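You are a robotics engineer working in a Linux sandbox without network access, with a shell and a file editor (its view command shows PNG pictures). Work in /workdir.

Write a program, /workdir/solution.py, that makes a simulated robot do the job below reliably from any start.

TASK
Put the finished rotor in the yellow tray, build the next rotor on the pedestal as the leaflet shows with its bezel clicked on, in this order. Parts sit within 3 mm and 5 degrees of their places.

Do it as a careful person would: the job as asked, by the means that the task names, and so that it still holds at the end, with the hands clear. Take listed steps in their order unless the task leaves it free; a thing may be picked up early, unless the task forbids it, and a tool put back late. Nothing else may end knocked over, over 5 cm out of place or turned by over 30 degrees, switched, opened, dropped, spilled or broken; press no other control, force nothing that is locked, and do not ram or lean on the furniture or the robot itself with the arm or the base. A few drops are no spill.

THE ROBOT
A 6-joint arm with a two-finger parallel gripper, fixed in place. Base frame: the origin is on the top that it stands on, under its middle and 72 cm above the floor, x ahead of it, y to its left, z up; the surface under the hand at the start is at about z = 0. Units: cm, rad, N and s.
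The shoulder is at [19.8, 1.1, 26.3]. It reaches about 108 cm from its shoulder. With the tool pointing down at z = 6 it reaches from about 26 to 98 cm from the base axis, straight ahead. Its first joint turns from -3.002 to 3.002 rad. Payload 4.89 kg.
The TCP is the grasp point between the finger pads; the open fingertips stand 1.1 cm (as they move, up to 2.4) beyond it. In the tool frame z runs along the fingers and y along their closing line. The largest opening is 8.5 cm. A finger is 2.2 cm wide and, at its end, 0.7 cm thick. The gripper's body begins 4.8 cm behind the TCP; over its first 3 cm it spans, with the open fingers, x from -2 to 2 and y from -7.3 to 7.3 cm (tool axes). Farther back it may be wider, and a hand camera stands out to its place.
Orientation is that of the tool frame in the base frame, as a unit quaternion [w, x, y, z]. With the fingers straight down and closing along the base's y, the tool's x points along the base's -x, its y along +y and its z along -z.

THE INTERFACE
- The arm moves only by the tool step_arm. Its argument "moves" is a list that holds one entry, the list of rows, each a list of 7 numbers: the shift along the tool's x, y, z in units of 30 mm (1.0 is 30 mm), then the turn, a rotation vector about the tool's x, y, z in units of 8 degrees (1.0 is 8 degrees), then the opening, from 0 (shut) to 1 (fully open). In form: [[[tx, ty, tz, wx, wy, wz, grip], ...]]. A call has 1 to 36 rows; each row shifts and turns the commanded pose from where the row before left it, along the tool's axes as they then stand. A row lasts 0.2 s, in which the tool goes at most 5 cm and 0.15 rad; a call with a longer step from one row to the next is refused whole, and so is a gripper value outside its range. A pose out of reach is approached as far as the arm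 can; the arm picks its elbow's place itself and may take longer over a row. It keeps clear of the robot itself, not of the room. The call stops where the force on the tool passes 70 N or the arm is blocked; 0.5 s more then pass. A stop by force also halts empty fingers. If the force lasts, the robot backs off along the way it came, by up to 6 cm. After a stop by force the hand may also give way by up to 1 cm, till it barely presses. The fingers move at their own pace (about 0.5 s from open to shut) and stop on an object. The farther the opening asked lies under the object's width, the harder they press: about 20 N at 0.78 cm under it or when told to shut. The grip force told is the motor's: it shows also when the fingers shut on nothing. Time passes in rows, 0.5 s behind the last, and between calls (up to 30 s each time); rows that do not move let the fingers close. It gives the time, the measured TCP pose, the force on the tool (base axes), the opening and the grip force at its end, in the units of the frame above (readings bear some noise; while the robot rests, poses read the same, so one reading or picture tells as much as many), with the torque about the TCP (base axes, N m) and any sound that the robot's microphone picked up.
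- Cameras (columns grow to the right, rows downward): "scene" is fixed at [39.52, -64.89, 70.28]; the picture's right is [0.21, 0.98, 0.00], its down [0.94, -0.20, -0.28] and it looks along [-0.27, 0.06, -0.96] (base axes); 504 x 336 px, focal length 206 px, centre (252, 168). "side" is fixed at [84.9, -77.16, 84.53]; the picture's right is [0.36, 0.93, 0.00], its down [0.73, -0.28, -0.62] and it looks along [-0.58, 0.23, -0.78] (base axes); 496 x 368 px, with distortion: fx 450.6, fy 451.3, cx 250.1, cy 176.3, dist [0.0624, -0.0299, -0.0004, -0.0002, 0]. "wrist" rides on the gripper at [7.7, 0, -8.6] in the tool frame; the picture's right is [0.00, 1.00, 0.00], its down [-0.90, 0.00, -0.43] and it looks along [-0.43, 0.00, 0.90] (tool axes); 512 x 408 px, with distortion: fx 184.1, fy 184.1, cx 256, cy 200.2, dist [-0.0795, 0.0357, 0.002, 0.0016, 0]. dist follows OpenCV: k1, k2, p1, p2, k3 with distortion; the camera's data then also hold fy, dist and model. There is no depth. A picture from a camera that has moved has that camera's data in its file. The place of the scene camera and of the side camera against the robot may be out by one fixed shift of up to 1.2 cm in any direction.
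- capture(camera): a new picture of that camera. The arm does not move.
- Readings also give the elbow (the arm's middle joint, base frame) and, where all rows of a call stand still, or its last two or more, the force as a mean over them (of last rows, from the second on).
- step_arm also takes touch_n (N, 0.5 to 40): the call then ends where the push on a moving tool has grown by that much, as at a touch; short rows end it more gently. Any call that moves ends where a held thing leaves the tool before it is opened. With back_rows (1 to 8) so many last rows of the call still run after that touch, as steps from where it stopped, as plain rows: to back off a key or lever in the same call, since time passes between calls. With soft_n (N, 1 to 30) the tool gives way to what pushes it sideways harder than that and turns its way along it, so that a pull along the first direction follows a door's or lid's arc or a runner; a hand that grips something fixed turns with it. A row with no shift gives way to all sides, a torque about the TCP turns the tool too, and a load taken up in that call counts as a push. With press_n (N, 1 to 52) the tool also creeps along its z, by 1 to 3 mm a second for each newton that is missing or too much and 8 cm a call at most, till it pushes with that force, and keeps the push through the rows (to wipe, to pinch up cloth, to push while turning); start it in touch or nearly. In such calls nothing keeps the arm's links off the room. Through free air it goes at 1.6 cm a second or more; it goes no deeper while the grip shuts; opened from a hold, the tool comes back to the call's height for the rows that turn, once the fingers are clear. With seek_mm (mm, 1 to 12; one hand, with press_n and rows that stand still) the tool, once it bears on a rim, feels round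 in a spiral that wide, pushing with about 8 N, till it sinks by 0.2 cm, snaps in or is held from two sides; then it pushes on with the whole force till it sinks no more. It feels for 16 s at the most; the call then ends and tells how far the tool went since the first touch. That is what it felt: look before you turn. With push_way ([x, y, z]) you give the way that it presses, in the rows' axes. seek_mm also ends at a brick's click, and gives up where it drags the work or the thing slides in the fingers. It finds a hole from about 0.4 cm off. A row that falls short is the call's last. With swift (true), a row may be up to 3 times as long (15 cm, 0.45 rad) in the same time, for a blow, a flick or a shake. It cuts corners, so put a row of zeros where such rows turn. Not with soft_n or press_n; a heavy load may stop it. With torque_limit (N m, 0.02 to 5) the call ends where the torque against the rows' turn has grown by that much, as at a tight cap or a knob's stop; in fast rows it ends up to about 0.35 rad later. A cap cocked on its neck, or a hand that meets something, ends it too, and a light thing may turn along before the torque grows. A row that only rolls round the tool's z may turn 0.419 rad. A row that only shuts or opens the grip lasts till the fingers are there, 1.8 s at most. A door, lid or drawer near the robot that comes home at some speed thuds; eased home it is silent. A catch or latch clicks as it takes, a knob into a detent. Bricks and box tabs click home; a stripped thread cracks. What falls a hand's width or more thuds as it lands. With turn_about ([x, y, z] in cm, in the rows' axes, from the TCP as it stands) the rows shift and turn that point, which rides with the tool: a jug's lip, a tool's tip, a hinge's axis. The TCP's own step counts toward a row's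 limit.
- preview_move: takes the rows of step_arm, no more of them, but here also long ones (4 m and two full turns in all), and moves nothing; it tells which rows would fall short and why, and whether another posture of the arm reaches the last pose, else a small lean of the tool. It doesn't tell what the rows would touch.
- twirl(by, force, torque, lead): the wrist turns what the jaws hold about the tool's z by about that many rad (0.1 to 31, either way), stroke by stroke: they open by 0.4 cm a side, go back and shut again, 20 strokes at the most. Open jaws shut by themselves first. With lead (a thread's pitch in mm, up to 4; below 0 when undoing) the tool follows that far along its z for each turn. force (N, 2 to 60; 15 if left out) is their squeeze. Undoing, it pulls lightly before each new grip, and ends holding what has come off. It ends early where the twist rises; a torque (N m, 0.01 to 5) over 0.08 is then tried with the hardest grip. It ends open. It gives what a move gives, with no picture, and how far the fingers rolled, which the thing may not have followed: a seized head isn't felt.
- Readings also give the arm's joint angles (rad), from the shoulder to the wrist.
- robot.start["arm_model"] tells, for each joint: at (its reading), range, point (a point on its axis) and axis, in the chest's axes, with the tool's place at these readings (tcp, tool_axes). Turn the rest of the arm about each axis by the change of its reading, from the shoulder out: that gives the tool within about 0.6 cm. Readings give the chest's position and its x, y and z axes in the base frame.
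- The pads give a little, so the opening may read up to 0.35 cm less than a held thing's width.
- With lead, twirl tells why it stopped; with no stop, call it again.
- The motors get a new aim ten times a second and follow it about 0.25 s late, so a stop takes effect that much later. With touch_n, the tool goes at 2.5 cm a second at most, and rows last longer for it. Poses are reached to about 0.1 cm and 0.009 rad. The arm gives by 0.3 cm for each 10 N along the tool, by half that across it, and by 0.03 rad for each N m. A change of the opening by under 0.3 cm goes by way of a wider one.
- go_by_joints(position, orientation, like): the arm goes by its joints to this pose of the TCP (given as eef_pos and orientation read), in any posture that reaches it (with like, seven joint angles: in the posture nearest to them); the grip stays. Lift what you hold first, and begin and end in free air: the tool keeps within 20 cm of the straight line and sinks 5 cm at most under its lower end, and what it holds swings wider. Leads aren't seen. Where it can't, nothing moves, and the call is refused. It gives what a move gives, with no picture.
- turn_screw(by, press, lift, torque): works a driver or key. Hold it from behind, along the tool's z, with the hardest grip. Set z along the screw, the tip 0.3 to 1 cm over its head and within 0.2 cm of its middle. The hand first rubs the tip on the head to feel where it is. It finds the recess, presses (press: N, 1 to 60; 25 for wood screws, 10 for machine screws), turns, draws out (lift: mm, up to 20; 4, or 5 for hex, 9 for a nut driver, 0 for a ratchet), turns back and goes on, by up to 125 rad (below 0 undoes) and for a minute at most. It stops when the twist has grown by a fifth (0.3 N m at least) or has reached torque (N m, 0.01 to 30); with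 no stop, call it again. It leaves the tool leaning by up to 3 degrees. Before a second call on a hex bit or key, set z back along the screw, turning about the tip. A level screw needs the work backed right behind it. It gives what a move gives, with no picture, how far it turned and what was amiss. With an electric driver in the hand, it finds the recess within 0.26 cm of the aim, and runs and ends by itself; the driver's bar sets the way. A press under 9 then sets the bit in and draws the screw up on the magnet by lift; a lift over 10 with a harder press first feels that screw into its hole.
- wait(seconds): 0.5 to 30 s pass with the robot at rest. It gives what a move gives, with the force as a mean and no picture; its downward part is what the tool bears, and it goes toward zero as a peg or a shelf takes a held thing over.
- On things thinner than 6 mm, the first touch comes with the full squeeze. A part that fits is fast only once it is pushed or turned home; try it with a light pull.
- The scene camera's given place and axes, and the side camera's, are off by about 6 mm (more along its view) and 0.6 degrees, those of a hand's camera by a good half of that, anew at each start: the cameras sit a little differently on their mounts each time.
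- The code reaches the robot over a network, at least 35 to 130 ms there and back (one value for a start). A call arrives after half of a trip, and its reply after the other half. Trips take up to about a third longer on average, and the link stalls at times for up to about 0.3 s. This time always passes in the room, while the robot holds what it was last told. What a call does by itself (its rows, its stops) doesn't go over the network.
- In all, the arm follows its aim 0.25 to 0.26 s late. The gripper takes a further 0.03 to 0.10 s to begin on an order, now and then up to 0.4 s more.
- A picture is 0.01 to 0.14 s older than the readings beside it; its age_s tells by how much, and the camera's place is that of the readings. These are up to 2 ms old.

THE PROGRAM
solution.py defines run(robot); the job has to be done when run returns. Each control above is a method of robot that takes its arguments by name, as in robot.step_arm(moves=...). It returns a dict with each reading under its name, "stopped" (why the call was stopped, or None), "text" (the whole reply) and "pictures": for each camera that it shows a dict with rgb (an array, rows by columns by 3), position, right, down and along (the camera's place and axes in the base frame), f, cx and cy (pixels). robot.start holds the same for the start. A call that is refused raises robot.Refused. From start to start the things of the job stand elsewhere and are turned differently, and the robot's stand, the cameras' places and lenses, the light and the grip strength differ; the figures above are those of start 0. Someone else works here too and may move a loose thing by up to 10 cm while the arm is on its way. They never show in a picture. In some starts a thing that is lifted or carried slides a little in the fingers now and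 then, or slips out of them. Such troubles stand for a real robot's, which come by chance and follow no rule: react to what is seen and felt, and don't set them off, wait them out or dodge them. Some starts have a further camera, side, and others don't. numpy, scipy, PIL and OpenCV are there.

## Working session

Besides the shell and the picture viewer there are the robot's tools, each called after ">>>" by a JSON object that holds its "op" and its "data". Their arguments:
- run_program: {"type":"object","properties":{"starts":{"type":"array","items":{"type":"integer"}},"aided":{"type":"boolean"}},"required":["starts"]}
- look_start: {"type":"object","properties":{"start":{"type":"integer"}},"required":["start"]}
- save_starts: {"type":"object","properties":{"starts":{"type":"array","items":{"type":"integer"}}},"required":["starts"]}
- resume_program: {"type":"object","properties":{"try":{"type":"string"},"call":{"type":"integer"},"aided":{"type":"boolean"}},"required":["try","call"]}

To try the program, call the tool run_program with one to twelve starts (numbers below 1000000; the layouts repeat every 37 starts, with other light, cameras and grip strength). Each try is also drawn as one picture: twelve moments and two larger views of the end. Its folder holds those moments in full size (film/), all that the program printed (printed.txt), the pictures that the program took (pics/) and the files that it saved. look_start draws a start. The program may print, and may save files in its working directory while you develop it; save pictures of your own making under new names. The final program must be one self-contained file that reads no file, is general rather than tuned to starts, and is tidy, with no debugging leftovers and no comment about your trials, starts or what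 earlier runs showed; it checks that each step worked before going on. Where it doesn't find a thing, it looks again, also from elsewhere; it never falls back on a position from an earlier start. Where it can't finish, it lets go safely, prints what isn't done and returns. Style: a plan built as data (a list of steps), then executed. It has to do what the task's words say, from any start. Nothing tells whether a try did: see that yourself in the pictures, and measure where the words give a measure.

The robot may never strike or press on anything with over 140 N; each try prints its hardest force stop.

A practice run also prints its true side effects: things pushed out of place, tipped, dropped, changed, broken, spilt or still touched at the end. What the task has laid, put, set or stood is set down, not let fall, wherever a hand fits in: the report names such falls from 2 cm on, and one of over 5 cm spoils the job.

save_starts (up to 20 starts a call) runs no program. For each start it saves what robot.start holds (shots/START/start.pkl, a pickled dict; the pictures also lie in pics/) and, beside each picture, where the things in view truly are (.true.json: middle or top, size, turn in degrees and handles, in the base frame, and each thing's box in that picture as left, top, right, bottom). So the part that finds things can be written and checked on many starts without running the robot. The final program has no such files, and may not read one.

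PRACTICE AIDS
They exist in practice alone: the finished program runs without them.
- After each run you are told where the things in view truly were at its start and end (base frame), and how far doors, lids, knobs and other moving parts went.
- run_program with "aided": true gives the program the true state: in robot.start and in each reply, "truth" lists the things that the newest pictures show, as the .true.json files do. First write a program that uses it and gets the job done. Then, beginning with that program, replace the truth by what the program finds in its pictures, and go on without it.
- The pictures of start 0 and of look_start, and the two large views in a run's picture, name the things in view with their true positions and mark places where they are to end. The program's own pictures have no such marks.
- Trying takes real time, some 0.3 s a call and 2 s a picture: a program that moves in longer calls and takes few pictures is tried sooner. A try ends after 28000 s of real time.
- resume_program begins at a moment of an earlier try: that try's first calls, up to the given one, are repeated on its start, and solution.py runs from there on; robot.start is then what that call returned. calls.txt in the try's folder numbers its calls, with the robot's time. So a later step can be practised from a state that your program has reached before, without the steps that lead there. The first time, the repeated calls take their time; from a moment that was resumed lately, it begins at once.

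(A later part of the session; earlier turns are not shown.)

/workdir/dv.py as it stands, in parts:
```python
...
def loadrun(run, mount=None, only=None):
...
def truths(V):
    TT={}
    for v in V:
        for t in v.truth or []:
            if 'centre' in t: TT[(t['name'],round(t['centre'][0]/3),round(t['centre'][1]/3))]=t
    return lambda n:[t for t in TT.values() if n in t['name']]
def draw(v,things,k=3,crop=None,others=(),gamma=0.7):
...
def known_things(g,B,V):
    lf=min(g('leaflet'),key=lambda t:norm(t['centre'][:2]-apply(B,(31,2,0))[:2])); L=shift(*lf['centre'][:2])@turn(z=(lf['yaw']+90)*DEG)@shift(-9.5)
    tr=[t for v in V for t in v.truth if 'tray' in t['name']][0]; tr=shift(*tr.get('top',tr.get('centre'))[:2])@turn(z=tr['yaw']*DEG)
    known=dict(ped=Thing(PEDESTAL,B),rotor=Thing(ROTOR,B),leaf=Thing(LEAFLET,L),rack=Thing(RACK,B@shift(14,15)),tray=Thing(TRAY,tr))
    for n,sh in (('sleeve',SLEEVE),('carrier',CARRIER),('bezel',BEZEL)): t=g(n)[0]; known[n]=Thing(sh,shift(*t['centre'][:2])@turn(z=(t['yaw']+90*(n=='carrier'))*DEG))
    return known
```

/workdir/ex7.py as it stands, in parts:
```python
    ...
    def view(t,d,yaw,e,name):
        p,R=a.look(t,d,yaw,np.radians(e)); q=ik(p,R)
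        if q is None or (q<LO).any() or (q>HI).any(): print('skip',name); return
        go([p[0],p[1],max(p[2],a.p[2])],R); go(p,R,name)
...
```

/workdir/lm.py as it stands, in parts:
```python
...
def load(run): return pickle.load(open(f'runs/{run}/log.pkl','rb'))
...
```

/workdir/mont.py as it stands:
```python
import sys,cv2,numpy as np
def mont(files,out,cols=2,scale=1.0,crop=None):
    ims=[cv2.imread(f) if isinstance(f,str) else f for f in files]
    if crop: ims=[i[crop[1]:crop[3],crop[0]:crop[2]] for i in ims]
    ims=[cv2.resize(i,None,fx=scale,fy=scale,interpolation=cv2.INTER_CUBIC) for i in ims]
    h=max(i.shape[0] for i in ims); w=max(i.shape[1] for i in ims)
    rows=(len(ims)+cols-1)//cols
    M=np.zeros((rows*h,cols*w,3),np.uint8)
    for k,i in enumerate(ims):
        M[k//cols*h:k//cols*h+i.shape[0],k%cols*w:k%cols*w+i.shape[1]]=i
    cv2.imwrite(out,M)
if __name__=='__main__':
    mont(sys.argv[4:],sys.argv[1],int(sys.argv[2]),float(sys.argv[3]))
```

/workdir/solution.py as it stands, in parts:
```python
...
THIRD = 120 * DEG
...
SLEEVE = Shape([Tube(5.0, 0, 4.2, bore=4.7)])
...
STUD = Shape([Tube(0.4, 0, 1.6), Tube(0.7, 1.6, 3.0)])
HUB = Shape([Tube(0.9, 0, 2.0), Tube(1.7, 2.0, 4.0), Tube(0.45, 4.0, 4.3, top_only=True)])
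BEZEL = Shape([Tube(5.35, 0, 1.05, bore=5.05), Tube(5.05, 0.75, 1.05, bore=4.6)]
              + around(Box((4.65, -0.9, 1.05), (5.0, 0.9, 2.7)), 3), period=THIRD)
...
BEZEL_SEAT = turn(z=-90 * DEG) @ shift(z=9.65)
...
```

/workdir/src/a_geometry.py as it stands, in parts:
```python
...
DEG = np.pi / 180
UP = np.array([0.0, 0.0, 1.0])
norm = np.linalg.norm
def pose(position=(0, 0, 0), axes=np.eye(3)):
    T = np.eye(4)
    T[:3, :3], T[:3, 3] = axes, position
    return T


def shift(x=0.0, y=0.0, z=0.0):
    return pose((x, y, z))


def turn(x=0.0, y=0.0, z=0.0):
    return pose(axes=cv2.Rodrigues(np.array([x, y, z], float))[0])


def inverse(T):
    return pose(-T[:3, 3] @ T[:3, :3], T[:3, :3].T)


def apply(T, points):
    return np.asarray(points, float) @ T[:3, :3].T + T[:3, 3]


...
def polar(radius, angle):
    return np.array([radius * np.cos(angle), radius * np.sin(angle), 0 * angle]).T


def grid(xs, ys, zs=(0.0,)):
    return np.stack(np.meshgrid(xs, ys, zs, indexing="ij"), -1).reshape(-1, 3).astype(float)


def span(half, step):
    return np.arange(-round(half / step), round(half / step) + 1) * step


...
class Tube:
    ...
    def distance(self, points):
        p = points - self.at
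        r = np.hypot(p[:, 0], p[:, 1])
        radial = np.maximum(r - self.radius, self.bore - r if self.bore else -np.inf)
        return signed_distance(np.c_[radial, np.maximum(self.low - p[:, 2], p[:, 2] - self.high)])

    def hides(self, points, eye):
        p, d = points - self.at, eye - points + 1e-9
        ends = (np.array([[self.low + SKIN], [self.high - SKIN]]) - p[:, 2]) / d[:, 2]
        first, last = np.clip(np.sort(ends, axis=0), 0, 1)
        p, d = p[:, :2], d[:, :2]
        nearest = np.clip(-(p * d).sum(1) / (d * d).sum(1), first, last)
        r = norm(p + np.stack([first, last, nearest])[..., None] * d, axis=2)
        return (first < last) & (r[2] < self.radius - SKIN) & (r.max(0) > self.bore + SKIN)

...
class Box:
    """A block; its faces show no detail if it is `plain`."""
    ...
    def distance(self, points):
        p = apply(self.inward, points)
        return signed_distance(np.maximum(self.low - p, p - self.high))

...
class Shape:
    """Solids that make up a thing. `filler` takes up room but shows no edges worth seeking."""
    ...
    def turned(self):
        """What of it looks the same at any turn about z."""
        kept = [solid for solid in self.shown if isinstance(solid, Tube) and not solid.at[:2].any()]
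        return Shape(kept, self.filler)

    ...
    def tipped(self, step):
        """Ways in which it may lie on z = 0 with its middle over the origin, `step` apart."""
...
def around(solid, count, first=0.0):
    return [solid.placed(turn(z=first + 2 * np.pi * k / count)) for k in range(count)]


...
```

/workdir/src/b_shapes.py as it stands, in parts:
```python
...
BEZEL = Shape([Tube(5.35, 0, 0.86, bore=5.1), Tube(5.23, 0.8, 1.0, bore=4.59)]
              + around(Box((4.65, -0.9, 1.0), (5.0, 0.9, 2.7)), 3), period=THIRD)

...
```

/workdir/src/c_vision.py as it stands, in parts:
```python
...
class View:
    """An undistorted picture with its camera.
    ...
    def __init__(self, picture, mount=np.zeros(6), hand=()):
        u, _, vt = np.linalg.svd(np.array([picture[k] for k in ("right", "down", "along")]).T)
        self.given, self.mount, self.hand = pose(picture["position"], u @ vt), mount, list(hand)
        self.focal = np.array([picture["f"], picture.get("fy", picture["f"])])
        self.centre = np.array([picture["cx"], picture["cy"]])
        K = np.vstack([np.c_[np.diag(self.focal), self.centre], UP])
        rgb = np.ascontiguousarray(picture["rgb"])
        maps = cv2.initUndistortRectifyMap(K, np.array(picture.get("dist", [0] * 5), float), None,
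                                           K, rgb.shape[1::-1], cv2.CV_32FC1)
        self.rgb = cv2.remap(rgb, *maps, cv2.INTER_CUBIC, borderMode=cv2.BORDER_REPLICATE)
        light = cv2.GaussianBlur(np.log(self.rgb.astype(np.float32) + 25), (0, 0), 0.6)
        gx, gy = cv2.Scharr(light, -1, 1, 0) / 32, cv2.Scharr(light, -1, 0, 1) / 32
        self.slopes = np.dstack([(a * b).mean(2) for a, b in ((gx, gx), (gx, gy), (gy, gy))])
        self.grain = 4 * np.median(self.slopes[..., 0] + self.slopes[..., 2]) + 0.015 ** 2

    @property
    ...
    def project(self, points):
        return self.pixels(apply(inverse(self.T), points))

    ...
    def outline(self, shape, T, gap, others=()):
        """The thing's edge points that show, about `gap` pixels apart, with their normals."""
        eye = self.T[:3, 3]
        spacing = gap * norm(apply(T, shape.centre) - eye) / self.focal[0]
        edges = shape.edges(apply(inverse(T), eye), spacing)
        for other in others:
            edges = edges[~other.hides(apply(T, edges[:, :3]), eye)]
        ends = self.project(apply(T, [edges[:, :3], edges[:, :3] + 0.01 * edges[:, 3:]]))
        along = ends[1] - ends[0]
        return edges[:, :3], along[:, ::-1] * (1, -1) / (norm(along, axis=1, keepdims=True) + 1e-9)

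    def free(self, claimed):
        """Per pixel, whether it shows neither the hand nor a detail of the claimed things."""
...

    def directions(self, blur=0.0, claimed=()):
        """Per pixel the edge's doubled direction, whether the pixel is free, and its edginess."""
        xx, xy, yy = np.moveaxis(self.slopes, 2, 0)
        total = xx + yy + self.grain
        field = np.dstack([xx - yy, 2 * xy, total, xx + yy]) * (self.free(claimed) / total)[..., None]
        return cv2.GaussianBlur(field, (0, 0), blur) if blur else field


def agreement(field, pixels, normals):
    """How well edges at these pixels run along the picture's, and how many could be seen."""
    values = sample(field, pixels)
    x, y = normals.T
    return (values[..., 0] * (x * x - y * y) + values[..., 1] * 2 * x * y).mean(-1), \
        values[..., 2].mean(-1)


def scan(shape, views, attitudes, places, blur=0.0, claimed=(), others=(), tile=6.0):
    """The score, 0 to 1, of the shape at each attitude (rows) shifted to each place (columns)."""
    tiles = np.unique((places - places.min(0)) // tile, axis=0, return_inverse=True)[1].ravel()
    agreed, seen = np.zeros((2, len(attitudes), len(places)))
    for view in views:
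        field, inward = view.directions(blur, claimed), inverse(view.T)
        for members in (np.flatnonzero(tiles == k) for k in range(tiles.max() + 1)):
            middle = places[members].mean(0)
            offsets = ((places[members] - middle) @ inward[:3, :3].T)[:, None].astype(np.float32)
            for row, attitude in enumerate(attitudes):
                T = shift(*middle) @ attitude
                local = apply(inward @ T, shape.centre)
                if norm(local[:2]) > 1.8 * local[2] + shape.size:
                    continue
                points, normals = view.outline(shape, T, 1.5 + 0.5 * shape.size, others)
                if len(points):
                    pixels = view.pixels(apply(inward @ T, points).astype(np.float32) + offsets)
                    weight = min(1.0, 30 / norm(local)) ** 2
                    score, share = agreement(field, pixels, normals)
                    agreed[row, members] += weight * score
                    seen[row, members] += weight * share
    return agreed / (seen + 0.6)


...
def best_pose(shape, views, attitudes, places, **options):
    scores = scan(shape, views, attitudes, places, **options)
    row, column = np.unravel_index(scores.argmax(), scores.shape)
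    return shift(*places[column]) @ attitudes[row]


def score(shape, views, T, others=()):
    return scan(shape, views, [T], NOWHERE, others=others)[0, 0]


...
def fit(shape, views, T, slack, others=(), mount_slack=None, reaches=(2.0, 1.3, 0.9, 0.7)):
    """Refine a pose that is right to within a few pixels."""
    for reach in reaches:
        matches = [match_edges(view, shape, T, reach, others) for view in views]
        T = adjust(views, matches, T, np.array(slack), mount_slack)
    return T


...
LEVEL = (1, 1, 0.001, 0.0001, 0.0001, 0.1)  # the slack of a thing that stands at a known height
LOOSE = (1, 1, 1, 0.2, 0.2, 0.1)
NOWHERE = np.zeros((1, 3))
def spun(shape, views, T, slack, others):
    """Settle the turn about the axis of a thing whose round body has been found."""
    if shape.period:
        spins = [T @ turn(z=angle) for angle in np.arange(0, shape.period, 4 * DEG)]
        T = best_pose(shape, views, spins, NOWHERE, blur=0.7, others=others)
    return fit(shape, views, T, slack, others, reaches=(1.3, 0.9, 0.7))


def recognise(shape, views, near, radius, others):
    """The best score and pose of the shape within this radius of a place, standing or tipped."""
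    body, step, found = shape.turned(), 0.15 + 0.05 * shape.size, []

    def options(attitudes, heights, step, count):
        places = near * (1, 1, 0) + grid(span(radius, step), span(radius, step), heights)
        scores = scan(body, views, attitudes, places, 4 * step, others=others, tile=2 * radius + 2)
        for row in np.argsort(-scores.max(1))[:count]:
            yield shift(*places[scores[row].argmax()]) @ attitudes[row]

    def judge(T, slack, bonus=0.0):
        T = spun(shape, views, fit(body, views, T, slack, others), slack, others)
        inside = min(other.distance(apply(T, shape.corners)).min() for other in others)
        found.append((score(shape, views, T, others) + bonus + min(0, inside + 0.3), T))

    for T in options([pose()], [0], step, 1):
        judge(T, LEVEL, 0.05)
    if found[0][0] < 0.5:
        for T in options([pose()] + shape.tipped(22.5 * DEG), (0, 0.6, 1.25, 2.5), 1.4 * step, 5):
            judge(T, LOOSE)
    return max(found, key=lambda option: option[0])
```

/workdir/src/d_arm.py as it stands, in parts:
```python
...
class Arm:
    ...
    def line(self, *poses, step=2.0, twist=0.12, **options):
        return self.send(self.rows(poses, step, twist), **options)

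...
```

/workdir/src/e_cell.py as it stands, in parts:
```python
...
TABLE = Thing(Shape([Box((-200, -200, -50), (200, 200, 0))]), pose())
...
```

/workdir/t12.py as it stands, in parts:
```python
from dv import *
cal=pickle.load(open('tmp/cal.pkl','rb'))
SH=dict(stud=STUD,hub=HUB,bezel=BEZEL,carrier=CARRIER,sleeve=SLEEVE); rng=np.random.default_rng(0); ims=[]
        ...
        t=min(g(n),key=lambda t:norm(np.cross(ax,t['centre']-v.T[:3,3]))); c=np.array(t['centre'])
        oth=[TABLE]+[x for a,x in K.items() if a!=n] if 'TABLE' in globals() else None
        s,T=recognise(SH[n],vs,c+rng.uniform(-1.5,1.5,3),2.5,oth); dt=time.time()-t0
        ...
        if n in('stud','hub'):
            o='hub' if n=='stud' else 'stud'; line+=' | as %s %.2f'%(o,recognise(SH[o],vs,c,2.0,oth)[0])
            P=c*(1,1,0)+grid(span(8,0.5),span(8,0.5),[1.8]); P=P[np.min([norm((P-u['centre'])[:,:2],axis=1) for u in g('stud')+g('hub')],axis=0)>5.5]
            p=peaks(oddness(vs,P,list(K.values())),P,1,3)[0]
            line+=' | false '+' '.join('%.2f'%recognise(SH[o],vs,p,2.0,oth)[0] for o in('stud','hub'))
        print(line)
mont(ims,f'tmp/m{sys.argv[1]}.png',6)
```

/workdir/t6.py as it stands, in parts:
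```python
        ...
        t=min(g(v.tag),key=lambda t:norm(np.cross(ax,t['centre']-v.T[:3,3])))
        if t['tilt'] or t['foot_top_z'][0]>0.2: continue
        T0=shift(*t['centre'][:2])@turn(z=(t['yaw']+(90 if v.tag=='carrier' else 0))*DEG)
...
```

View /workdir/tmp/m.png

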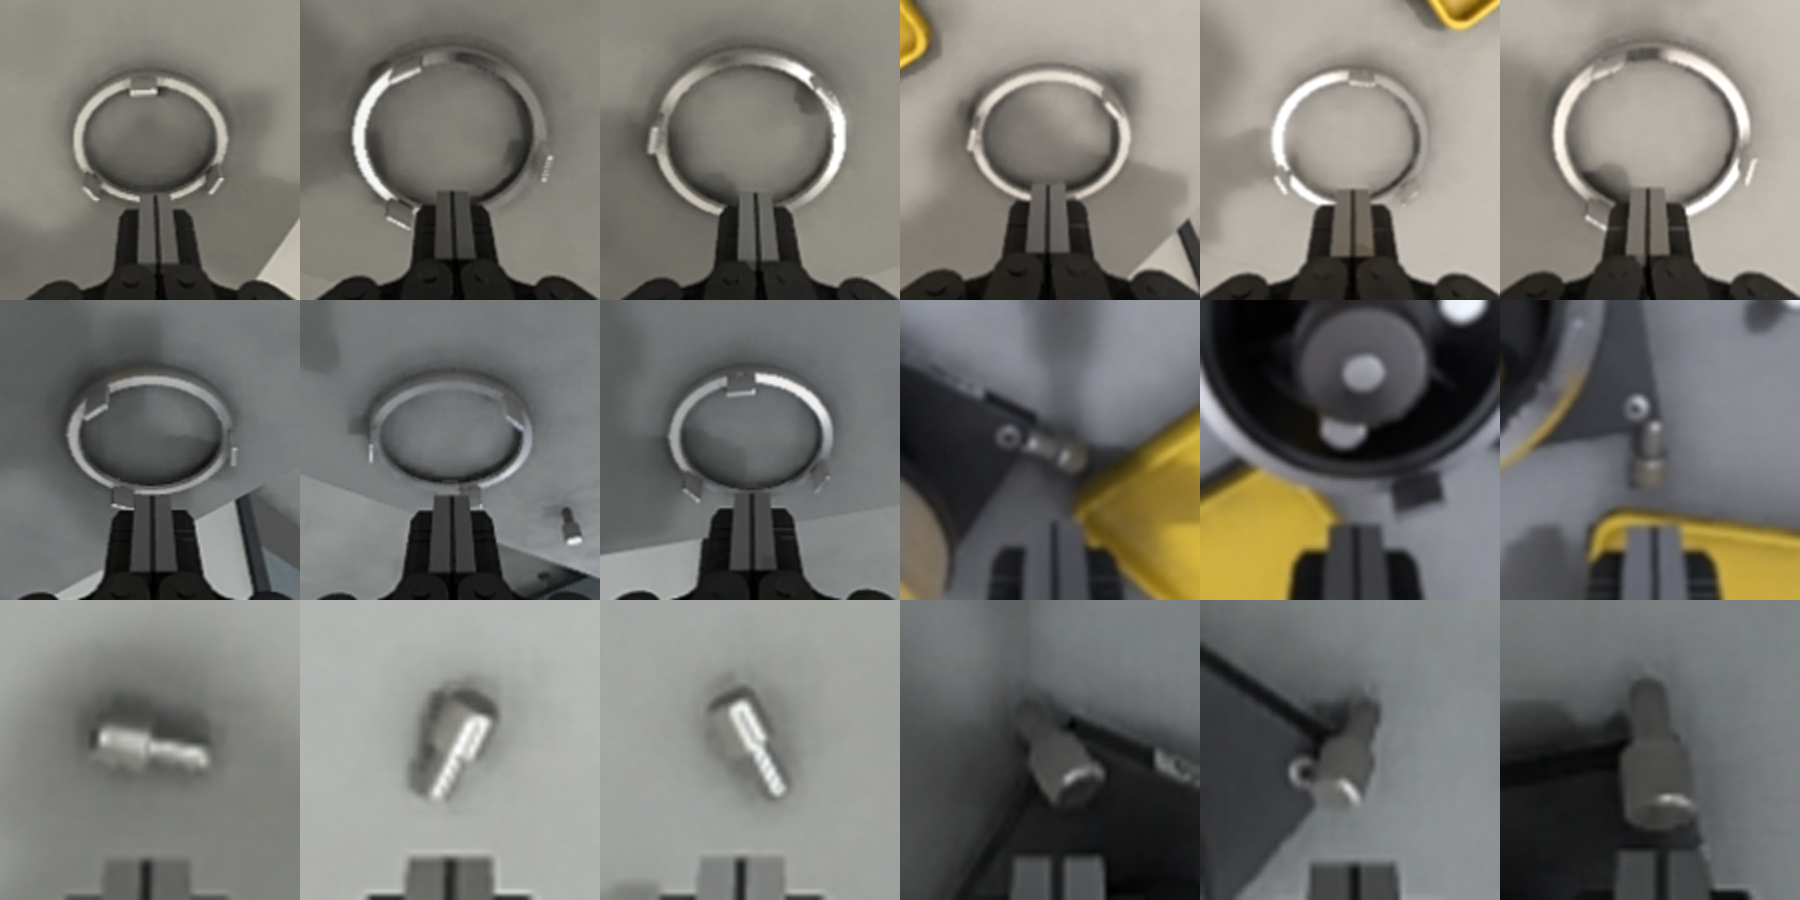

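```bash
cd /workdir; python - <<'E'
s=open('src/c_vision.py').read()
a=s.index('def recognise(')
s=s[:a]+'''def recognise(shape, views, near, radius, others):
    """The best score and pose of the shape within this radius of a place, standing or tipped."""
    body, step, found = shape.turned(), 0.2 + 0.04 * shape.size, []

    def consider(attitudes, heights, count, slack, bonus):
        places = near * (1, 1, 0) + grid(span(radius, step), span(radius, step), heights)
        scores = scan(body, views, attitudes, places, 1.0, others, others, 2 * radius + 3)
        finer = grid(span(0.4, 0.1), span(0.4, 0.1), span(0.3 * slack[2], 0.15))
        for row in np.argsort(-scores.max(1))[:count]:
            T = best_pose(body, views, [attitudes[row]], places[scores[row].argmax()] + finer,
                          blur=0.5, others=others)
            T = spun(shape, views, fit(body, views, T, slack, others), slack, others)
            inside = min(other.distance(apply(T, shape.corners)).min() for other in others)
            merit = scan(shape, views, [T], NOWHERE, 0, others, others)[0, 0]
            found.append((merit + bonus + min(0, inside + 0.3), T))

    consider([pose()], [0], 1, LEVEL, 0.05)
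    if found[0][0] < 0.5:
        consider([pose()] + shape.tipped(20 * DEG), (0, 0.4, 0.8, 1.25, 2.5), 6, LOOSE, 0)
    return max(found, key=lambda option: option[0])
'''
s=s.replace("        field, inward = view.directions(blur, claimed), inverse(view.T)","        field, inward = view.directions(blur, claimed), inverse(view.T)")
open('src/c_vision.py','w').write(s)
s=open('t12.py').read()
s=s.replace("oth=[TABLE]+[x for a,x in K.items() if a!=n] if 'TABLE' in globals() else None","oth=[x for a,x in K.items() if a!=n]")
s=s.replace("        print(line)","        if t['tilt'] or s<0.47 or n=='bezel' or norm((apply(T,SH[n].centre)-c)[:2])>0.16: print(line)\n        elif n in('stud','hub'): FA.append([float(x) for x in line.split()[-2:]])").replace("ims=[]","ims=[]; FA=[]")+"\nprint(np.sort(FA,0)[-5:].T)"
open('t12.py','w').write(s)
E
export OMP_NUM_THREADS=1; time (python t12.py 0 > tmp/a.txt &  python t12.py 1 > tmp/b.txt; wait); cat tmp/a.txt tmp/b.txt
```

```text
021_start29
  bezel T0 s=0.57 tilt 0 err [-0.03  0.01 -0.05] 1.2s yaw 0.6
  stud T0 s=0.40 tilt 0 err [-0.07  0.04  0.  ] 4.3s | as hub 0.20 | false 0.18 0.22
  stud T0 s=0.46 tilt 0 err [0.03 0.06 0.  ] 4.4s | as hub 0.20 | false 0.36 0.21
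022_start0
  bezel T0 s=0.65 tilt 0 err [-0.03 -0.02 -0.05] 1.2s yaw 0.7
022_start12
  bezel T0 s=0.61 tilt 0 err [-0.11  0.02 -0.05] 1.3s yaw -1.6
022_start20
  bezel T0 s=0.68 tilt 0 err [-0.05  0.03 -0.05] 1.2s yaw -0.7
022_start32
  bezel T0 s=0.56 tilt 0 err [-0.65 -0.23 -0.05] 1.0s yaw -4.2
022_start4
  bezel T0 s=0.63 tilt 0 err [ 0.03  0.01 -0.05] 1.0s yaw -2.3
[[0.32 0.33 0.34 0.36 0.37]
 [0.25 0.25 0.27 0.41 0.41]]
021_start7
  bezel T0 s=0.59 tilt 0 err [-0.05  0.06 -0.05] 1.1s yaw 0.6
  stud T116 s=0.29 tilt 57 err [ 0.7   0.84 -0.21] 3.3s | as hub 0.23 | false 0.31 0.20
022_start11
  bezel T0 s=0.58 tilt 0 err [-0.01 -0.76 -0.05] 1.9s yaw 6.3
  stud T31 s=0.37 tilt 152 err [ 0.64 -0.52 -0.09] 5.3s | as hub 0.22 | false 0.36 0.12
022_start18
  bezel T0 s=0.59 tilt 0 err [ 0.09  0.   -0.05] 1.3s yaw -1.9
  stud T90 s=0.37 tilt 86 err [-0.3   0.03  0.28] 5.0s | as hub 0.23 | false 0.25 0.20
022_start26
  bezel T0 s=0.66 tilt 0 err [-0.06  0.11 -0.05] 1.2s yaw 0.9
  stud T0 s=0.13 tilt 6 err [-3.16  0.64  1.39] 3.2s | as hub 0.28 | false 0.29 0.27
  hub T90 s=0.45 tilt 90 err [ 0.    0.   -0.04] 4.9s | as stud 0.37 | false 0.23 0.19
022_start34
  bezel T0 s=0.64 tilt 0 err [-0.03  0.11 -0.05] 1.0s yaw -46.0
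  stud T0 s=0.43 tilt 0 err [ 0.05  0.06 -0.  ] 3.6s | as hub 0.19 | false 0.11 0.04
  hub T68 s=0.46 tilt 66 err [-0.    0.03  0.02] 4.8s | as stud 0.26 | false 0.31 0.13
022_start8
  bezel T0 s=0.59 tilt 0 err [ 0.01 -0.02 -0.05] 1.0s yaw 1.0
  stud T0 s=0.47 tilt 0 err [ 0.06 -0.03 -0.  ] 3.8s | as hub 0.18 | false 0.24 0.19
  hub T69 s=0.49 tilt 66 err [ 0.09 -0.12 -0.1 ] 4.8s | as stud 0.30 | false 0.29 0.14
[[0.28 0.31 0.33 0.34 0.34]
 [0.22 0.22 0.24 0.25 0.27]]
real	6m6.843s
user	11m12.606s
sys	0m3.462s
```

```bash
cd /workdir; cat > t14.py <<'E'
from dv import *
cal=pickle.load(open('tmp/cal.pkl','rb'))
SH=dict(stud=STUD,hub=HUB,bezel=BEZEL,sleeve=SLEEVE); cases=[]
for run,(m,B) in list(cal.items()):
    V=loadrun(run,m.copy(),lambda e:e['tag'] in SH or e['tag']=='survey'); g=truths(V); K=known_things(g,B,V); V=[v for v in V if v.tag!='survey']
    for k in range(0,len(V),3):
        vs=V[k:k+3]; v=vs[-1]; ax=v.T[:3,2]; n=v.tag
        t=min(g(n),key=lambda t:norm(np.cross(ax,t['centre']-v.T[:3,3])))
        if t['tilt'] or t['foot_top_z'][0]>0.2: continue
        oth=[x for a,x in K.items() if a!=n]
        T=fit(SH[n],vs,shift(*t['centre'][:2])@turn(z=t['yaw']*DEG),LEVEL,oth,reaches=(1,0.8)); cases.append((run,n,vs,T,oth))
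        for v in vs: v.fr=v.free(())
def variant(kind):
    def directions(self,blur=0.0,claimed=()):
        xx,xy,yy=np.moveaxis(self.slopes,2,0); e=xx+yy
        if kind==0: w=1/(e+self.grain)
        elif kind==1: w=1/(0.5*e+cv2.GaussianBlur(e,(0,0),2)+self.grain)
        elif kind in(2,3,4):
            mag=np.sqrt(e); loc=cv2.GaussianBlur(mag,(0,0),(1.5,2.5,1.5)[kind-2]); r=np.maximum(mag-(1,1,0.7)[kind-2]*loc,0)
            w=r/(r+0.5*np.sqrt(self.grain))/(e+1e-9)
        elif kind==5:
            mag=np.sqrt(e); w=mag/(mag+4*np.sqrt(self.grain))/(e+1e-9)
        elif kind==6:
            mag=np.sqrt(e); loc=cv2.GaussianBlur(mag,(0,0),2.0); r=np.maximum(mag-0.8*loc,0)
            w=r/(r+1.5*np.sqrt(self.grain))/(e+1e-9)
        f=np.dstack([(xx-yy)*w,2*xy*w,np.ones_like(w),e*w])*self.fr[...,None]
        return cv2.GaussianBlur(f,(0,0),blur) if blur else f
    View.directions=directions
TABS=Shape(BEZEL.shown[2:],BEZEL.shown[:2],THIRD)
for kind in range(7):
    variant(kind); R={}
    for run,n,vs,T,oth in cases:
        P=grid(span(1.8,0.12),span(1.8,0.12)); S=scan(SH[n].turned(),vs,[T],P,0.5,others=oth,tile=9)[0]; d=norm(P,axis=1)
        R.setdefault(n,[]).append((S[d<0.2].max(),S[d>0.45].max()))
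        if n=='bezel':
            a=np.arange(-60,60,3); S=scan(TABS,vs,[T@turn(z=x*DEG) for x in a],NOWHERE,0.5,others=oth)[:,0]; R.setdefault('yaw',[]).append((S[abs(a)<4].max(),S[abs(a)>9].max()))
    print(kind,' | '.join(f'{n} {np.min(r,0)[0]:.2f} {np.mean(r,0)[0]:.2f} ratio {np.mean(np.array(r)[:,1]/np.array(r)[:,0]):.2f} {np.max(np.array(r)[:,1]/np.array(r)[:,0]):.2f}' for n,r in R.items()),flush=True)
E
time python t14.py
```

```text
0 bezel 0.56 0.60 ratio 0.84 0.92 | yaw 0.20 0.28 ratio 1.03 1.69 | stud 0.33 0.45 ratio 0.32 0.58 | hub 0.52 0.62 ratio 0.45 0.58 | sleeve 0.60 0.66 ratio 0.75 0.85
1 bezel 0.45 0.51 ratio 0.69 0.78 | yaw 0.12 0.18 ratio 1.06 1.71 | stud 0.30 0.39 ratio 0.27 0.57 | hub 0.46 0.57 ratio 0.32 0.40 | sleeve 0.49 0.54 ratio 0.58 0.70
2 bezel 0.34 0.40 ratio 0.60 0.65 | yaw 0.06 0.11 ratio 1.25 2.53 | stud 0.22 0.30 ratio 0.25 0.57 | hub 0.36 0.44 ratio 0.29 0.34 | sleeve 0.40 0.45 ratio 0.50 0.58
3 bezel 0.36 0.42 ratio 0.60 0.68 | yaw 0.07 0.12 ratio 1.22 2.26 | stud 0.24 0.32 ratio 0.26 0.58 | hub 0.39 0.48 ratio 0.29 0.37 | sleeve 0.42 0.47 ratio 0.50 0.61
4 bezel 0.44 0.49 ratio 0.73 0.80 | yaw 0.12 0.18 ratio 1.07 1.73 | stud 0.28 0.37 ratio 0.28 0.57 | hub 0.43 0.52 ratio 0.35 0.43 | sleeve 0.49 0.54 ratio 0.61 0.73
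5 bezel 0.34 0.40 ratio 0.76 0.82 | yaw 0.11 0.16 ratio 1.09 1.77 | stud 0.18 0.27 ratio 0.28 0.59 | hub 0.33 0.41 ratio 0.39 0.50 | sleeve 0.40 0.45 ratio 0.66 0.77
6 bezel 0.32 0.38 ratio 0.64 0.71 | yaw 0.07 0.12 ratio 1.18 2.07 | stud 0.19 0.27 ratio 0.25 0.58 | hub 0.33 0.41 ratio 0.30 0.37 | sleeve 0.37 0.42 ratio 0.53 0.64
real	0m58.678s
user	0m58.264s
sys	0m1.628s
```

```bash
cd /workdir; cat > t13.py <<'E'
from dv import *
cal=pickle.load(open('tmp/cal.pkl','rb')); ims=[]
TABS=Shape(BEZEL.shown[2:],BEZEL.shown[:2],THIRD)
for run in ('022_start0','022_start34','022_start4','022_start20'):
    m,B=cal[run]; V=loadrun(run,m.copy(),lambda e:e['tag']=='bezel'); g=truths(V); t=g('bezel')[0]
    T=fit(BEZEL.turned(),V,shift(*t['centre'][:2])@turn(z=t['yaw']*DEG),(1,1,1e-3,1e-4,1e-4,1e-4),reaches=(1,0.8))
    for v in V:
        full=draw(v,[(TABS,T)],8,gamma=1); raw=draw(v,[],8,gamma=1)
        for k in range(3):
            c=(v.project(apply(T,polar(4.85,k*THIRD)+1.8*UP))+0.5)*8
            ims.append(np.vstack([cv2.getRectSubPix(i,(200,200),(float(c[0]),float(c[1]))) for i in (raw,full)]))
mont(ims,'tmp/m.png',9)
E
python t13.py
```

```text
(no output)
```

View /workdir/tmp/m.png

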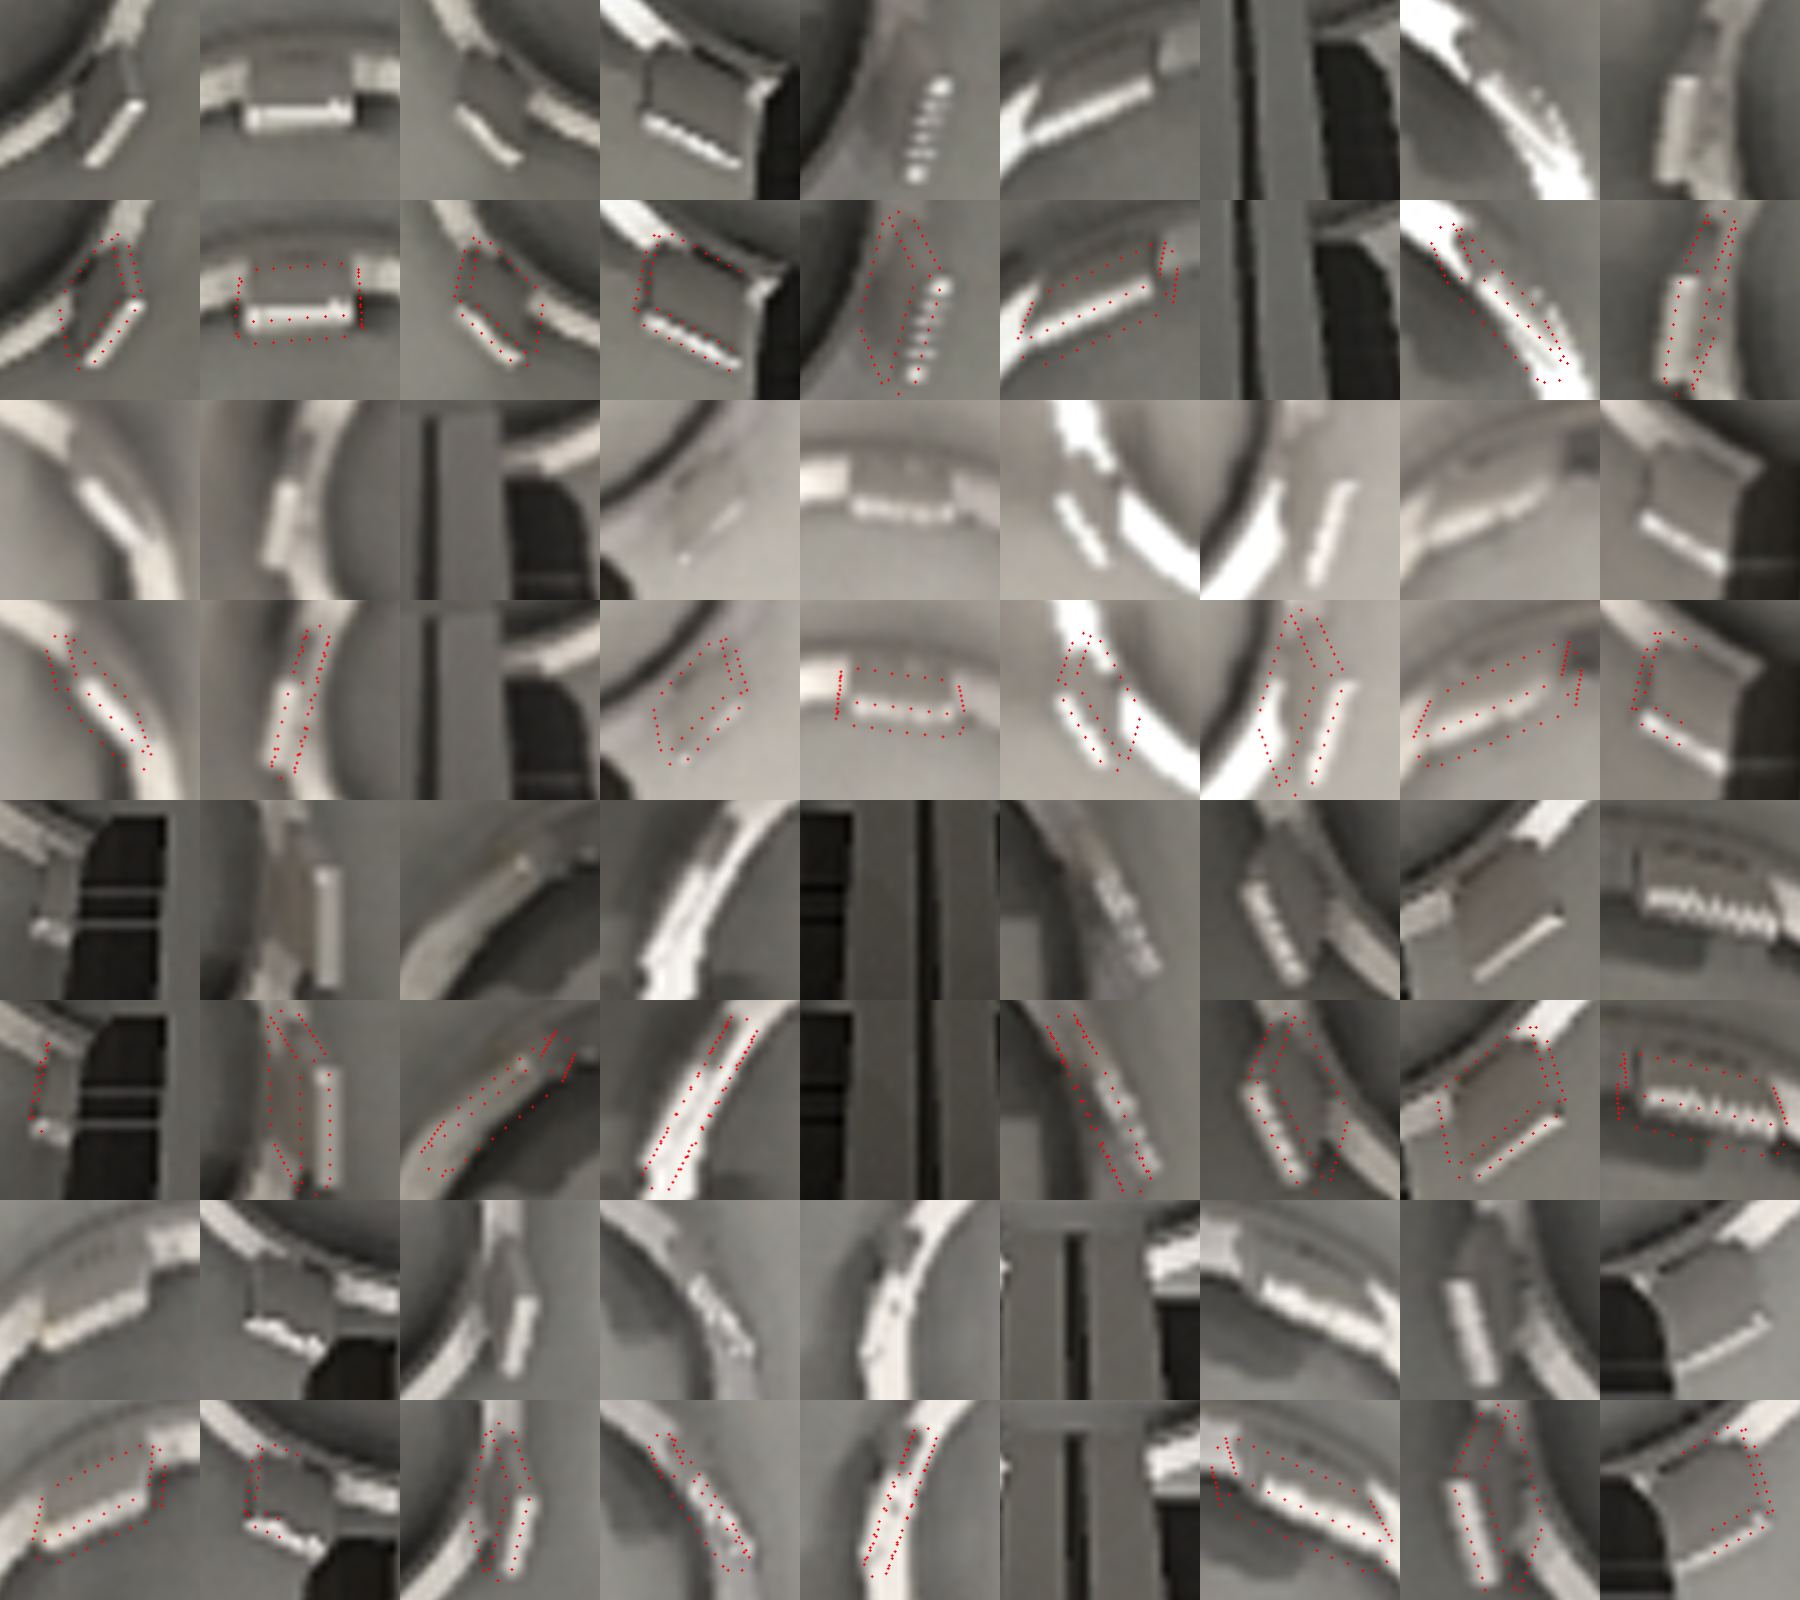

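```bash
cd /workdir; python - <<'E'
s=open('src/c_vision.py').read()
a=s.index('    def directions('); b=s.index('def agreement(')
s=s[:a]+'''    def directions(self, blur=0.0, claimed=()):
        """Per pixel the edge's doubled direction, whether the pixel is free, and its edginess."""
        field = self.crests * self.free(claimed)[..., None]
        return cv2.GaussianBlur(field, (0, 0), blur) if blur else field


'''+s[b:]
s=s.replace('''        self.grain = 4 * np.median(self.slopes[..., 0] + self.slopes[..., 2]) + 0.015 ** 2
''','''        xx, xy, yy = np.moveaxis(self.slopes, 2, 0)
        energy = xx + yy + 1e-9
        self.grain = 4 * np.median(energy) + 0.015 ** 2
        crest = np.maximum(np.sqrt(energy) - cv2.GaussianBlur(np.sqrt(energy), (0, 0), 2.2), 0)
        crest /= crest + 0.5 * np.sqrt(self.grain)
        self.crests = np.dstack([crest * (xx - yy) / energy, crest * 2 * xy / energy,
                                 np.ones_like(crest), crest])
''')
open('src/c_vision.py','w').write(s)
E
cat > t15.py <<'E'
from dv import *
cal=pickle.load(open('tmp/cal.pkl','rb')); cases=[]
for run,(m,B) in cal.items():
    V=loadrun(run,m.copy(),lambda e:e['tag'] in('bezel','ped')); g=truths(V); t=g('bezel')[0]; ped=[v for v in V if v.tag=='ped']; V=[v for v in V if v.tag!='ped']
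    T=fit(BEZEL.turned(),V,shift(*t['centre'][:2])@turn(z=t['yaw']*DEG),(1,1,1e-3,1e-4,1e-4,1e-4),reaches=(1,0.8))
    cases.append((V,T,[v.directions(0.3) for v in V])); cases.append((ped,B@BEZEL_SEAT,[v.directions(0.3) for v in ped]))
def sc(p,T2=np.eye(4),cs=cases):
    sh=Shape(around(Box((p[0],-p[2],p[4]),(p[1],p[2],p[3])),3),BEZEL.shown[:2]); out=[]
    for V,T,F in cs:
        s=0
        for v,f in zip(V,F):
            P,n=v.outline(sh,T@T2,1.0); s+=agreement(f,v.project(apply(T@T2,P))[None],n)[0][0]/len(V)
        out.append(s)
    return np.mean(out)
p=np.array([4.85,5.15,0.78,2.7,1.0])
for it in range(2):
    for k in range(4):
        ds=span(0.2,0.04); r=[sc(p+d*np.eye(5)[k]) for d in ds]; p[k]+=ds[np.argmax(r)]; print(k,p,np.round(r,3))
for low in (1.0,1.5,2.0,2.5):
    p[4]=low; a=np.arange(-60,60,3); out=[]
    for c in cases[::2]:
        S=np.array([sc(p,turn(z=x*DEG),[c]) for x in a]); out.append((S[abs(a)<4].max(),S[abs(a)>9].max()))
    out=np.array(out); print(low,out[:,0].round(2),(out[:,1]/out[:,0]).round(2))
E
time python t15.py
```

```text
0 [4.85 5.15 0.78 2.7  1.  ] [0.139 0.151 0.171 0.193 0.208 0.21  0.198 0.176 0.158 0.147 0.145]
1 [4.85 5.15 0.78 2.7  1.  ] [0.164 0.163 0.171 0.186 0.203 0.21  0.204 0.189 0.167 0.147 0.134]
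2 [4.85 5.15 0.78 2.7  1.  ] [0.14  0.159 0.181 0.199 0.21  0.21  0.201 0.186 0.168 0.151 0.138]
3 [4.85 5.15 0.78 2.62 1.  ] [0.204 0.213 0.219 0.221 0.218 0.21  0.2   0.188 0.175 0.164 0.154]
0 [4.85 5.15 0.78 2.62 1.  ] [0.143 0.156 0.177 0.201 0.217 0.221 0.207 0.183 0.164 0.153 0.152]
1 [4.85 5.15 0.78 2.62 1.  ] [0.172 0.17  0.178 0.194 0.212 0.221 0.215 0.198 0.174 0.154 0.14 ]
2 [4.85 5.15 0.78 2.62 1.  ] [0.149 0.168 0.19  0.209 0.22  0.221 0.212 0.196 0.177 0.158 0.144]
3 [4.85 5.15 0.78 2.62 1.  ] [0.182 0.193 0.204 0.213 0.219 0.221 0.218 0.21  0.2   0.188 0.175]
1.0 [0.24 0.13 0.25 0.22 0.25 0.21 0.23 0.22 0.16 0.17 0.26 0.18] [0.48 0.7  0.58 0.53 0.41 0.49 0.5  0.67 0.68 0.71 0.48 0.48]
1.5 [0.26 0.14 0.26 0.22 0.27 0.23 0.25 0.23 0.17 0.2  0.29 0.19] [0.5  0.44 0.59 0.44 0.42 0.46 0.43 0.64 0.43 0.57 0.48 0.34]
2.0 [0.26 0.15 0.28 0.22 0.31 0.26 0.27 0.25 0.18 0.22 0.33 0.21] [0.43 0.57 0.52 0.5  0.48 0.48 0.44 0.52 0.59 0.6  0.39 0.4 ]
2.5 [0.33 0.22 0.49 0.35 0.44 0.36 0.41 0.41 0.3  0.35 0.42 0.31] [0.4  0.46 0.35 0.31 0.33 0.37 0.35 0.36 0.38 0.41 0.33 0.22]
real	0m14.544s
user	0m14.408s
sys	0m0.515s
```

```bash
cd /workdir; python - <<'E'
s=open('src/b_shapes.py').read()
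s=s.replace("Box((4.65, -0.9, 1.0), (5.0, 0.9, 2.7))","Box((4.85, -0.77, 0.9), (5.15, 0.77, 2.63))")
open('src/b_shapes.py','w').write(s)
s=open('src/c_vision.py').read()
s=s.replace("scores = scan(body, views, attitudes, places, 1.0, others, others, 2 * radius + 3)","scores = scan(body, views, attitudes, places, 1.0, others=others, tile=2 * radius + 3)")
s=s.replace('''            merit = scan(shape, views, [T], NOWHERE, 0, others, others)[0, 0]
            found.append((merit + bonus + min(0, inside + 0.3), T))''','''            found.append((score(shape, views, T, others) + bonus + min(0, inside + 0.3), T))''')
s=s.replace("if found[0][0] < 0.5:","if found[0][0] < 0.33:").replace("LEVEL, 0.05)","LEVEL, 0.03)")
s=s.replace('''        for other in others:
            edges = edges[~other.hides(apply(T, edges[:, :3]), eye)]''','''        for other in others:
            if other.near_line(apply(T, shape.centre), eye, shape.size):
                edges = edges[~other.hides(apply(T, edges[:, :3]), eye)]''')
open('src/c_vision.py','w').write(s)
s=open('src/a_geometry.py').read()
s=s.replace('''    def hides(self, points, eye):
        inward = inverse(self.T)''','''    def near_line(self, a, b, margin):
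        """Whether the thing may come within this margin of the line from a to b."""
        way, middle = b - a, self.middle
        nearest = a + way * np.clip((middle - a) @ way / (way @ way), 0, 1)
        return norm(nearest - middle) < self.shape.size + margin

    def hides(self, points, eye):
        inward = inverse(self.T)''')
open('src/a_geometry.py','w').write(s)
s=open('t12.py').read()
s=s.replace("s<0.47","s<0.3").replace("s<0.42","s<0.25").replace("for o in('stud','hub'))","for o in('stud',))").replace("split()[-2:]]","split()[-1:]]")
s=s.replace("            o='hub' if n=='stud' else 'stud'; line+=' | as %s %.2f'%(o,recognise(SH[o],vs,c,2.0,oth)[0])\n","            if n=='hub': line+=' | as stud %.2f'%recognise(STUD,vs,c,2.0,oth)[0]\n").replace("or n=='bezel'","or n in('bezel','hub')")
open('t12.py','w').write(s)
E
export OMP_NUM_THREADS=1; python t2.py | cut -c1-90; time (python t12.py 0 > tmp/a.txt &  python t12.py 1 > tmp/b.txt; wait); cat tmp/a.txt tmp/b.txt
```

```text
021_start29 0.30/0.09 yaw 0.331/0.270 [-0.106  0.097] [-0.109  0.086] 0.1 [ 0.353  0.182  
021_start7 0.24/0.10 yaw 0.334/0.275 [-0.06   0.091] [-0.059  0.091] 0.0 [-0.099 -0.319 -0
022_start0 0.27/0.11 yaw 0.364/0.293 [-0.008 -0.009] [ 0.021 -0.009] 0.1 [-0.351 -0.55  -0
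022_start11 0.28/0.11 yaw 0.359/0.283 [-0.073 -0.022] [-0.073 -0.014] 0.1 [-0.053 -0.187  
022_start12 0.26/0.09 yaw 0.331/0.271 [-0.121  0.021] [-0.1   0.02] 0.2 [-0.082  0.166 -0.
022_start18 0.27/0.09 yaw 0.370/0.290 [0.023 0.099] [0.024 0.082] 0.2 [ 0.173 -0.268  0.12
022_start20 0.21/0.11 yaw 0.364/0.287 [-0.121  0.001] [-0.104 -0.033] 0.1 [-0.238 -0.261  
022_start26 0.23/0.09 yaw 0.356/0.280 [-0.037  0.072] [-0.033  0.087] 0.1 [ 0.009 -0.313 -
022_start32 0.27/0.13 yaw 0.290/0.251 [0.037 0.017] [0.051 0.015] -0.0 [0.156 0.026 1.083 
022_start34 0.24/0.11 yaw 0.341/0.275 [0.017 0.144] [0.012 0.107] 0.1 [ 0.053  0.108 -0.25
022_start4 0.22/0.10 yaw 0.331/0.281 [-0.038 -0.05 ] [-0.031 -0.05 ] 0.1 [-0.144 -0.079 -0
022_start8 0.24/0.11 yaw 0.317/0.257 [ 0.056 -0.068] [ 0.058 -0.06 ] 0.1 [-0.277  0.177  0
021_start29
  bezel T0 s=0.42 tilt 0 err [-0.03  0.02 -0.09] 0.2s yaw -0.5
  stud T0 s=0.30 tilt 17 err [-0.16 -0.38  0.14] 2.0s | false 0.19
  hub T0 s=0.45 tilt 0 err [-0.08 -0.06 -0.05] 0.1s | as stud 0.24 | false 0.21
022_start0
  bezel T0 s=0.51 tilt 0 err [-0.02 -0.02 -0.09] 0.3s yaw -0.2
  hub T0 s=0.56 tilt 0 err [ 0.02 -0.05 -0.05] 0.1s | as stud 0.20 | false 0.34
022_start12
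  bezel T0 s=0.48 tilt 0 err [-0.11  0.02 -0.09] 0.3s yaw 0.0
  hub T0 s=0.56 tilt 0 err [-0.12  0.05 -0.05] 0.1s | as stud 0.19 | false 0.18
022_start20
  bezel T0 s=0.52 tilt 0 err [-0.05  0.02 -0.09] 0.2s yaw -0.3
  hub T0 s=0.58 tilt 0 err [-0.08 -0.04 -0.05] 0.1s | as stud 0.19 | false 0.24
022_start32
  bezel T0 s=0.44 tilt 0 err [ 0.03  0.04 -0.09] 0.3s yaw -0.4
  hub T0 s=0.44 tilt 0 err [ 0.09 -0.01 -0.05] 0.1s | as stud 0.33 | false 0.35
022_start4
  bezel T0 s=0.49 tilt 0 err [ 0.03  0.   -0.09] 0.3s yaw -0.2
  hub T0 s=0.56 tilt 0 err [ 0.   -0.1  -0.05] 0.1s | as stud 0.27 | false 0.14
021_start7
  bezel T0 s=0.39 tilt 0 err [-0.05  0.06 -0.09] 0.2s yaw -0.2
  stud T116 s=0.38 tilt 35 err [ 3.17 -0.19  1.32] 1.9s | false 0.31
  hub T0 s=0.54 tilt 0 err [ 0.    0.04 -0.05] 0.1s | as stud 0.28 | false 0.18
022_start11
  bezel T0 s=0.48 tilt 0 err [-0.1  -0.04 -0.09] 0.2s yaw 0.2
  stud T31 s=0.35 tilt 29 err [-0.07 -0.02  0.02] 1.9s | false 0.22
  hub T0 s=0.59 tilt 0 err [-0.1  -0.04 -0.05] 0.1s | as stud 0.22 | false 0.12
022_start18
  bezel T0 s=0.46 tilt 0 err [ 0.1  -0.   -0.09] 0.3s yaw -0.6
  stud T90 s=0.21 tilt 86 err [-0.3   0.02  0.28] 1.8s | false 0.14
  hub T0 s=0.59 tilt 0 err [ 0.03  0.04 -0.05] 0.1s | as stud 0.24 | false 0.29
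022_start26
  bezel T0 s=0.52 tilt 0 err [-0.06  0.11 -0.09] 0.3s yaw 0.1
  hub T90 s=0.38 tilt 91 err [ 0.    0.01 -0.04] 2.9s | as stud 0.23 | false 0.22
022_start34
  bezel T0 s=0.51 tilt 0 err [-0.02  0.11 -0.09] 0.3s yaw 0.5
  hub T68 s=0.37 tilt 66 err [-0.    0.02  0.02] 3.0s | as stud 0.20 | false 0.16
022_start8
  bezel T0 s=0.42 tilt 0 err [ 0.01 -0.02 -0.08] 0.2s yaw 0.7
  hub T69 s=0.38 tilt 66 err [ 0.09 -0.13 -0.08] 2.9s | as stud 0.25 | false 0.18
[[0.22 0.23 0.23 0.25 0.27]]Traceback (most recent call last):
  File "/workdir/t12.py", line 22, in <module>
    mont(ims,f'tmp/m{sys.argv[1]}.png',6)
    ~~~~^^^^^^^^^^^^^^^^^^^^^^^^^^^^^^^^^
  File "/workdir/mont.py", line 6, in mont
    h=max(i.shape[0] for i in ims); w=max(i.shape[1] for i in ims)
ValueError: max() iterable argument is empty

real	1m23.230s
user	2m23.679s
sys	0m2.329s
```

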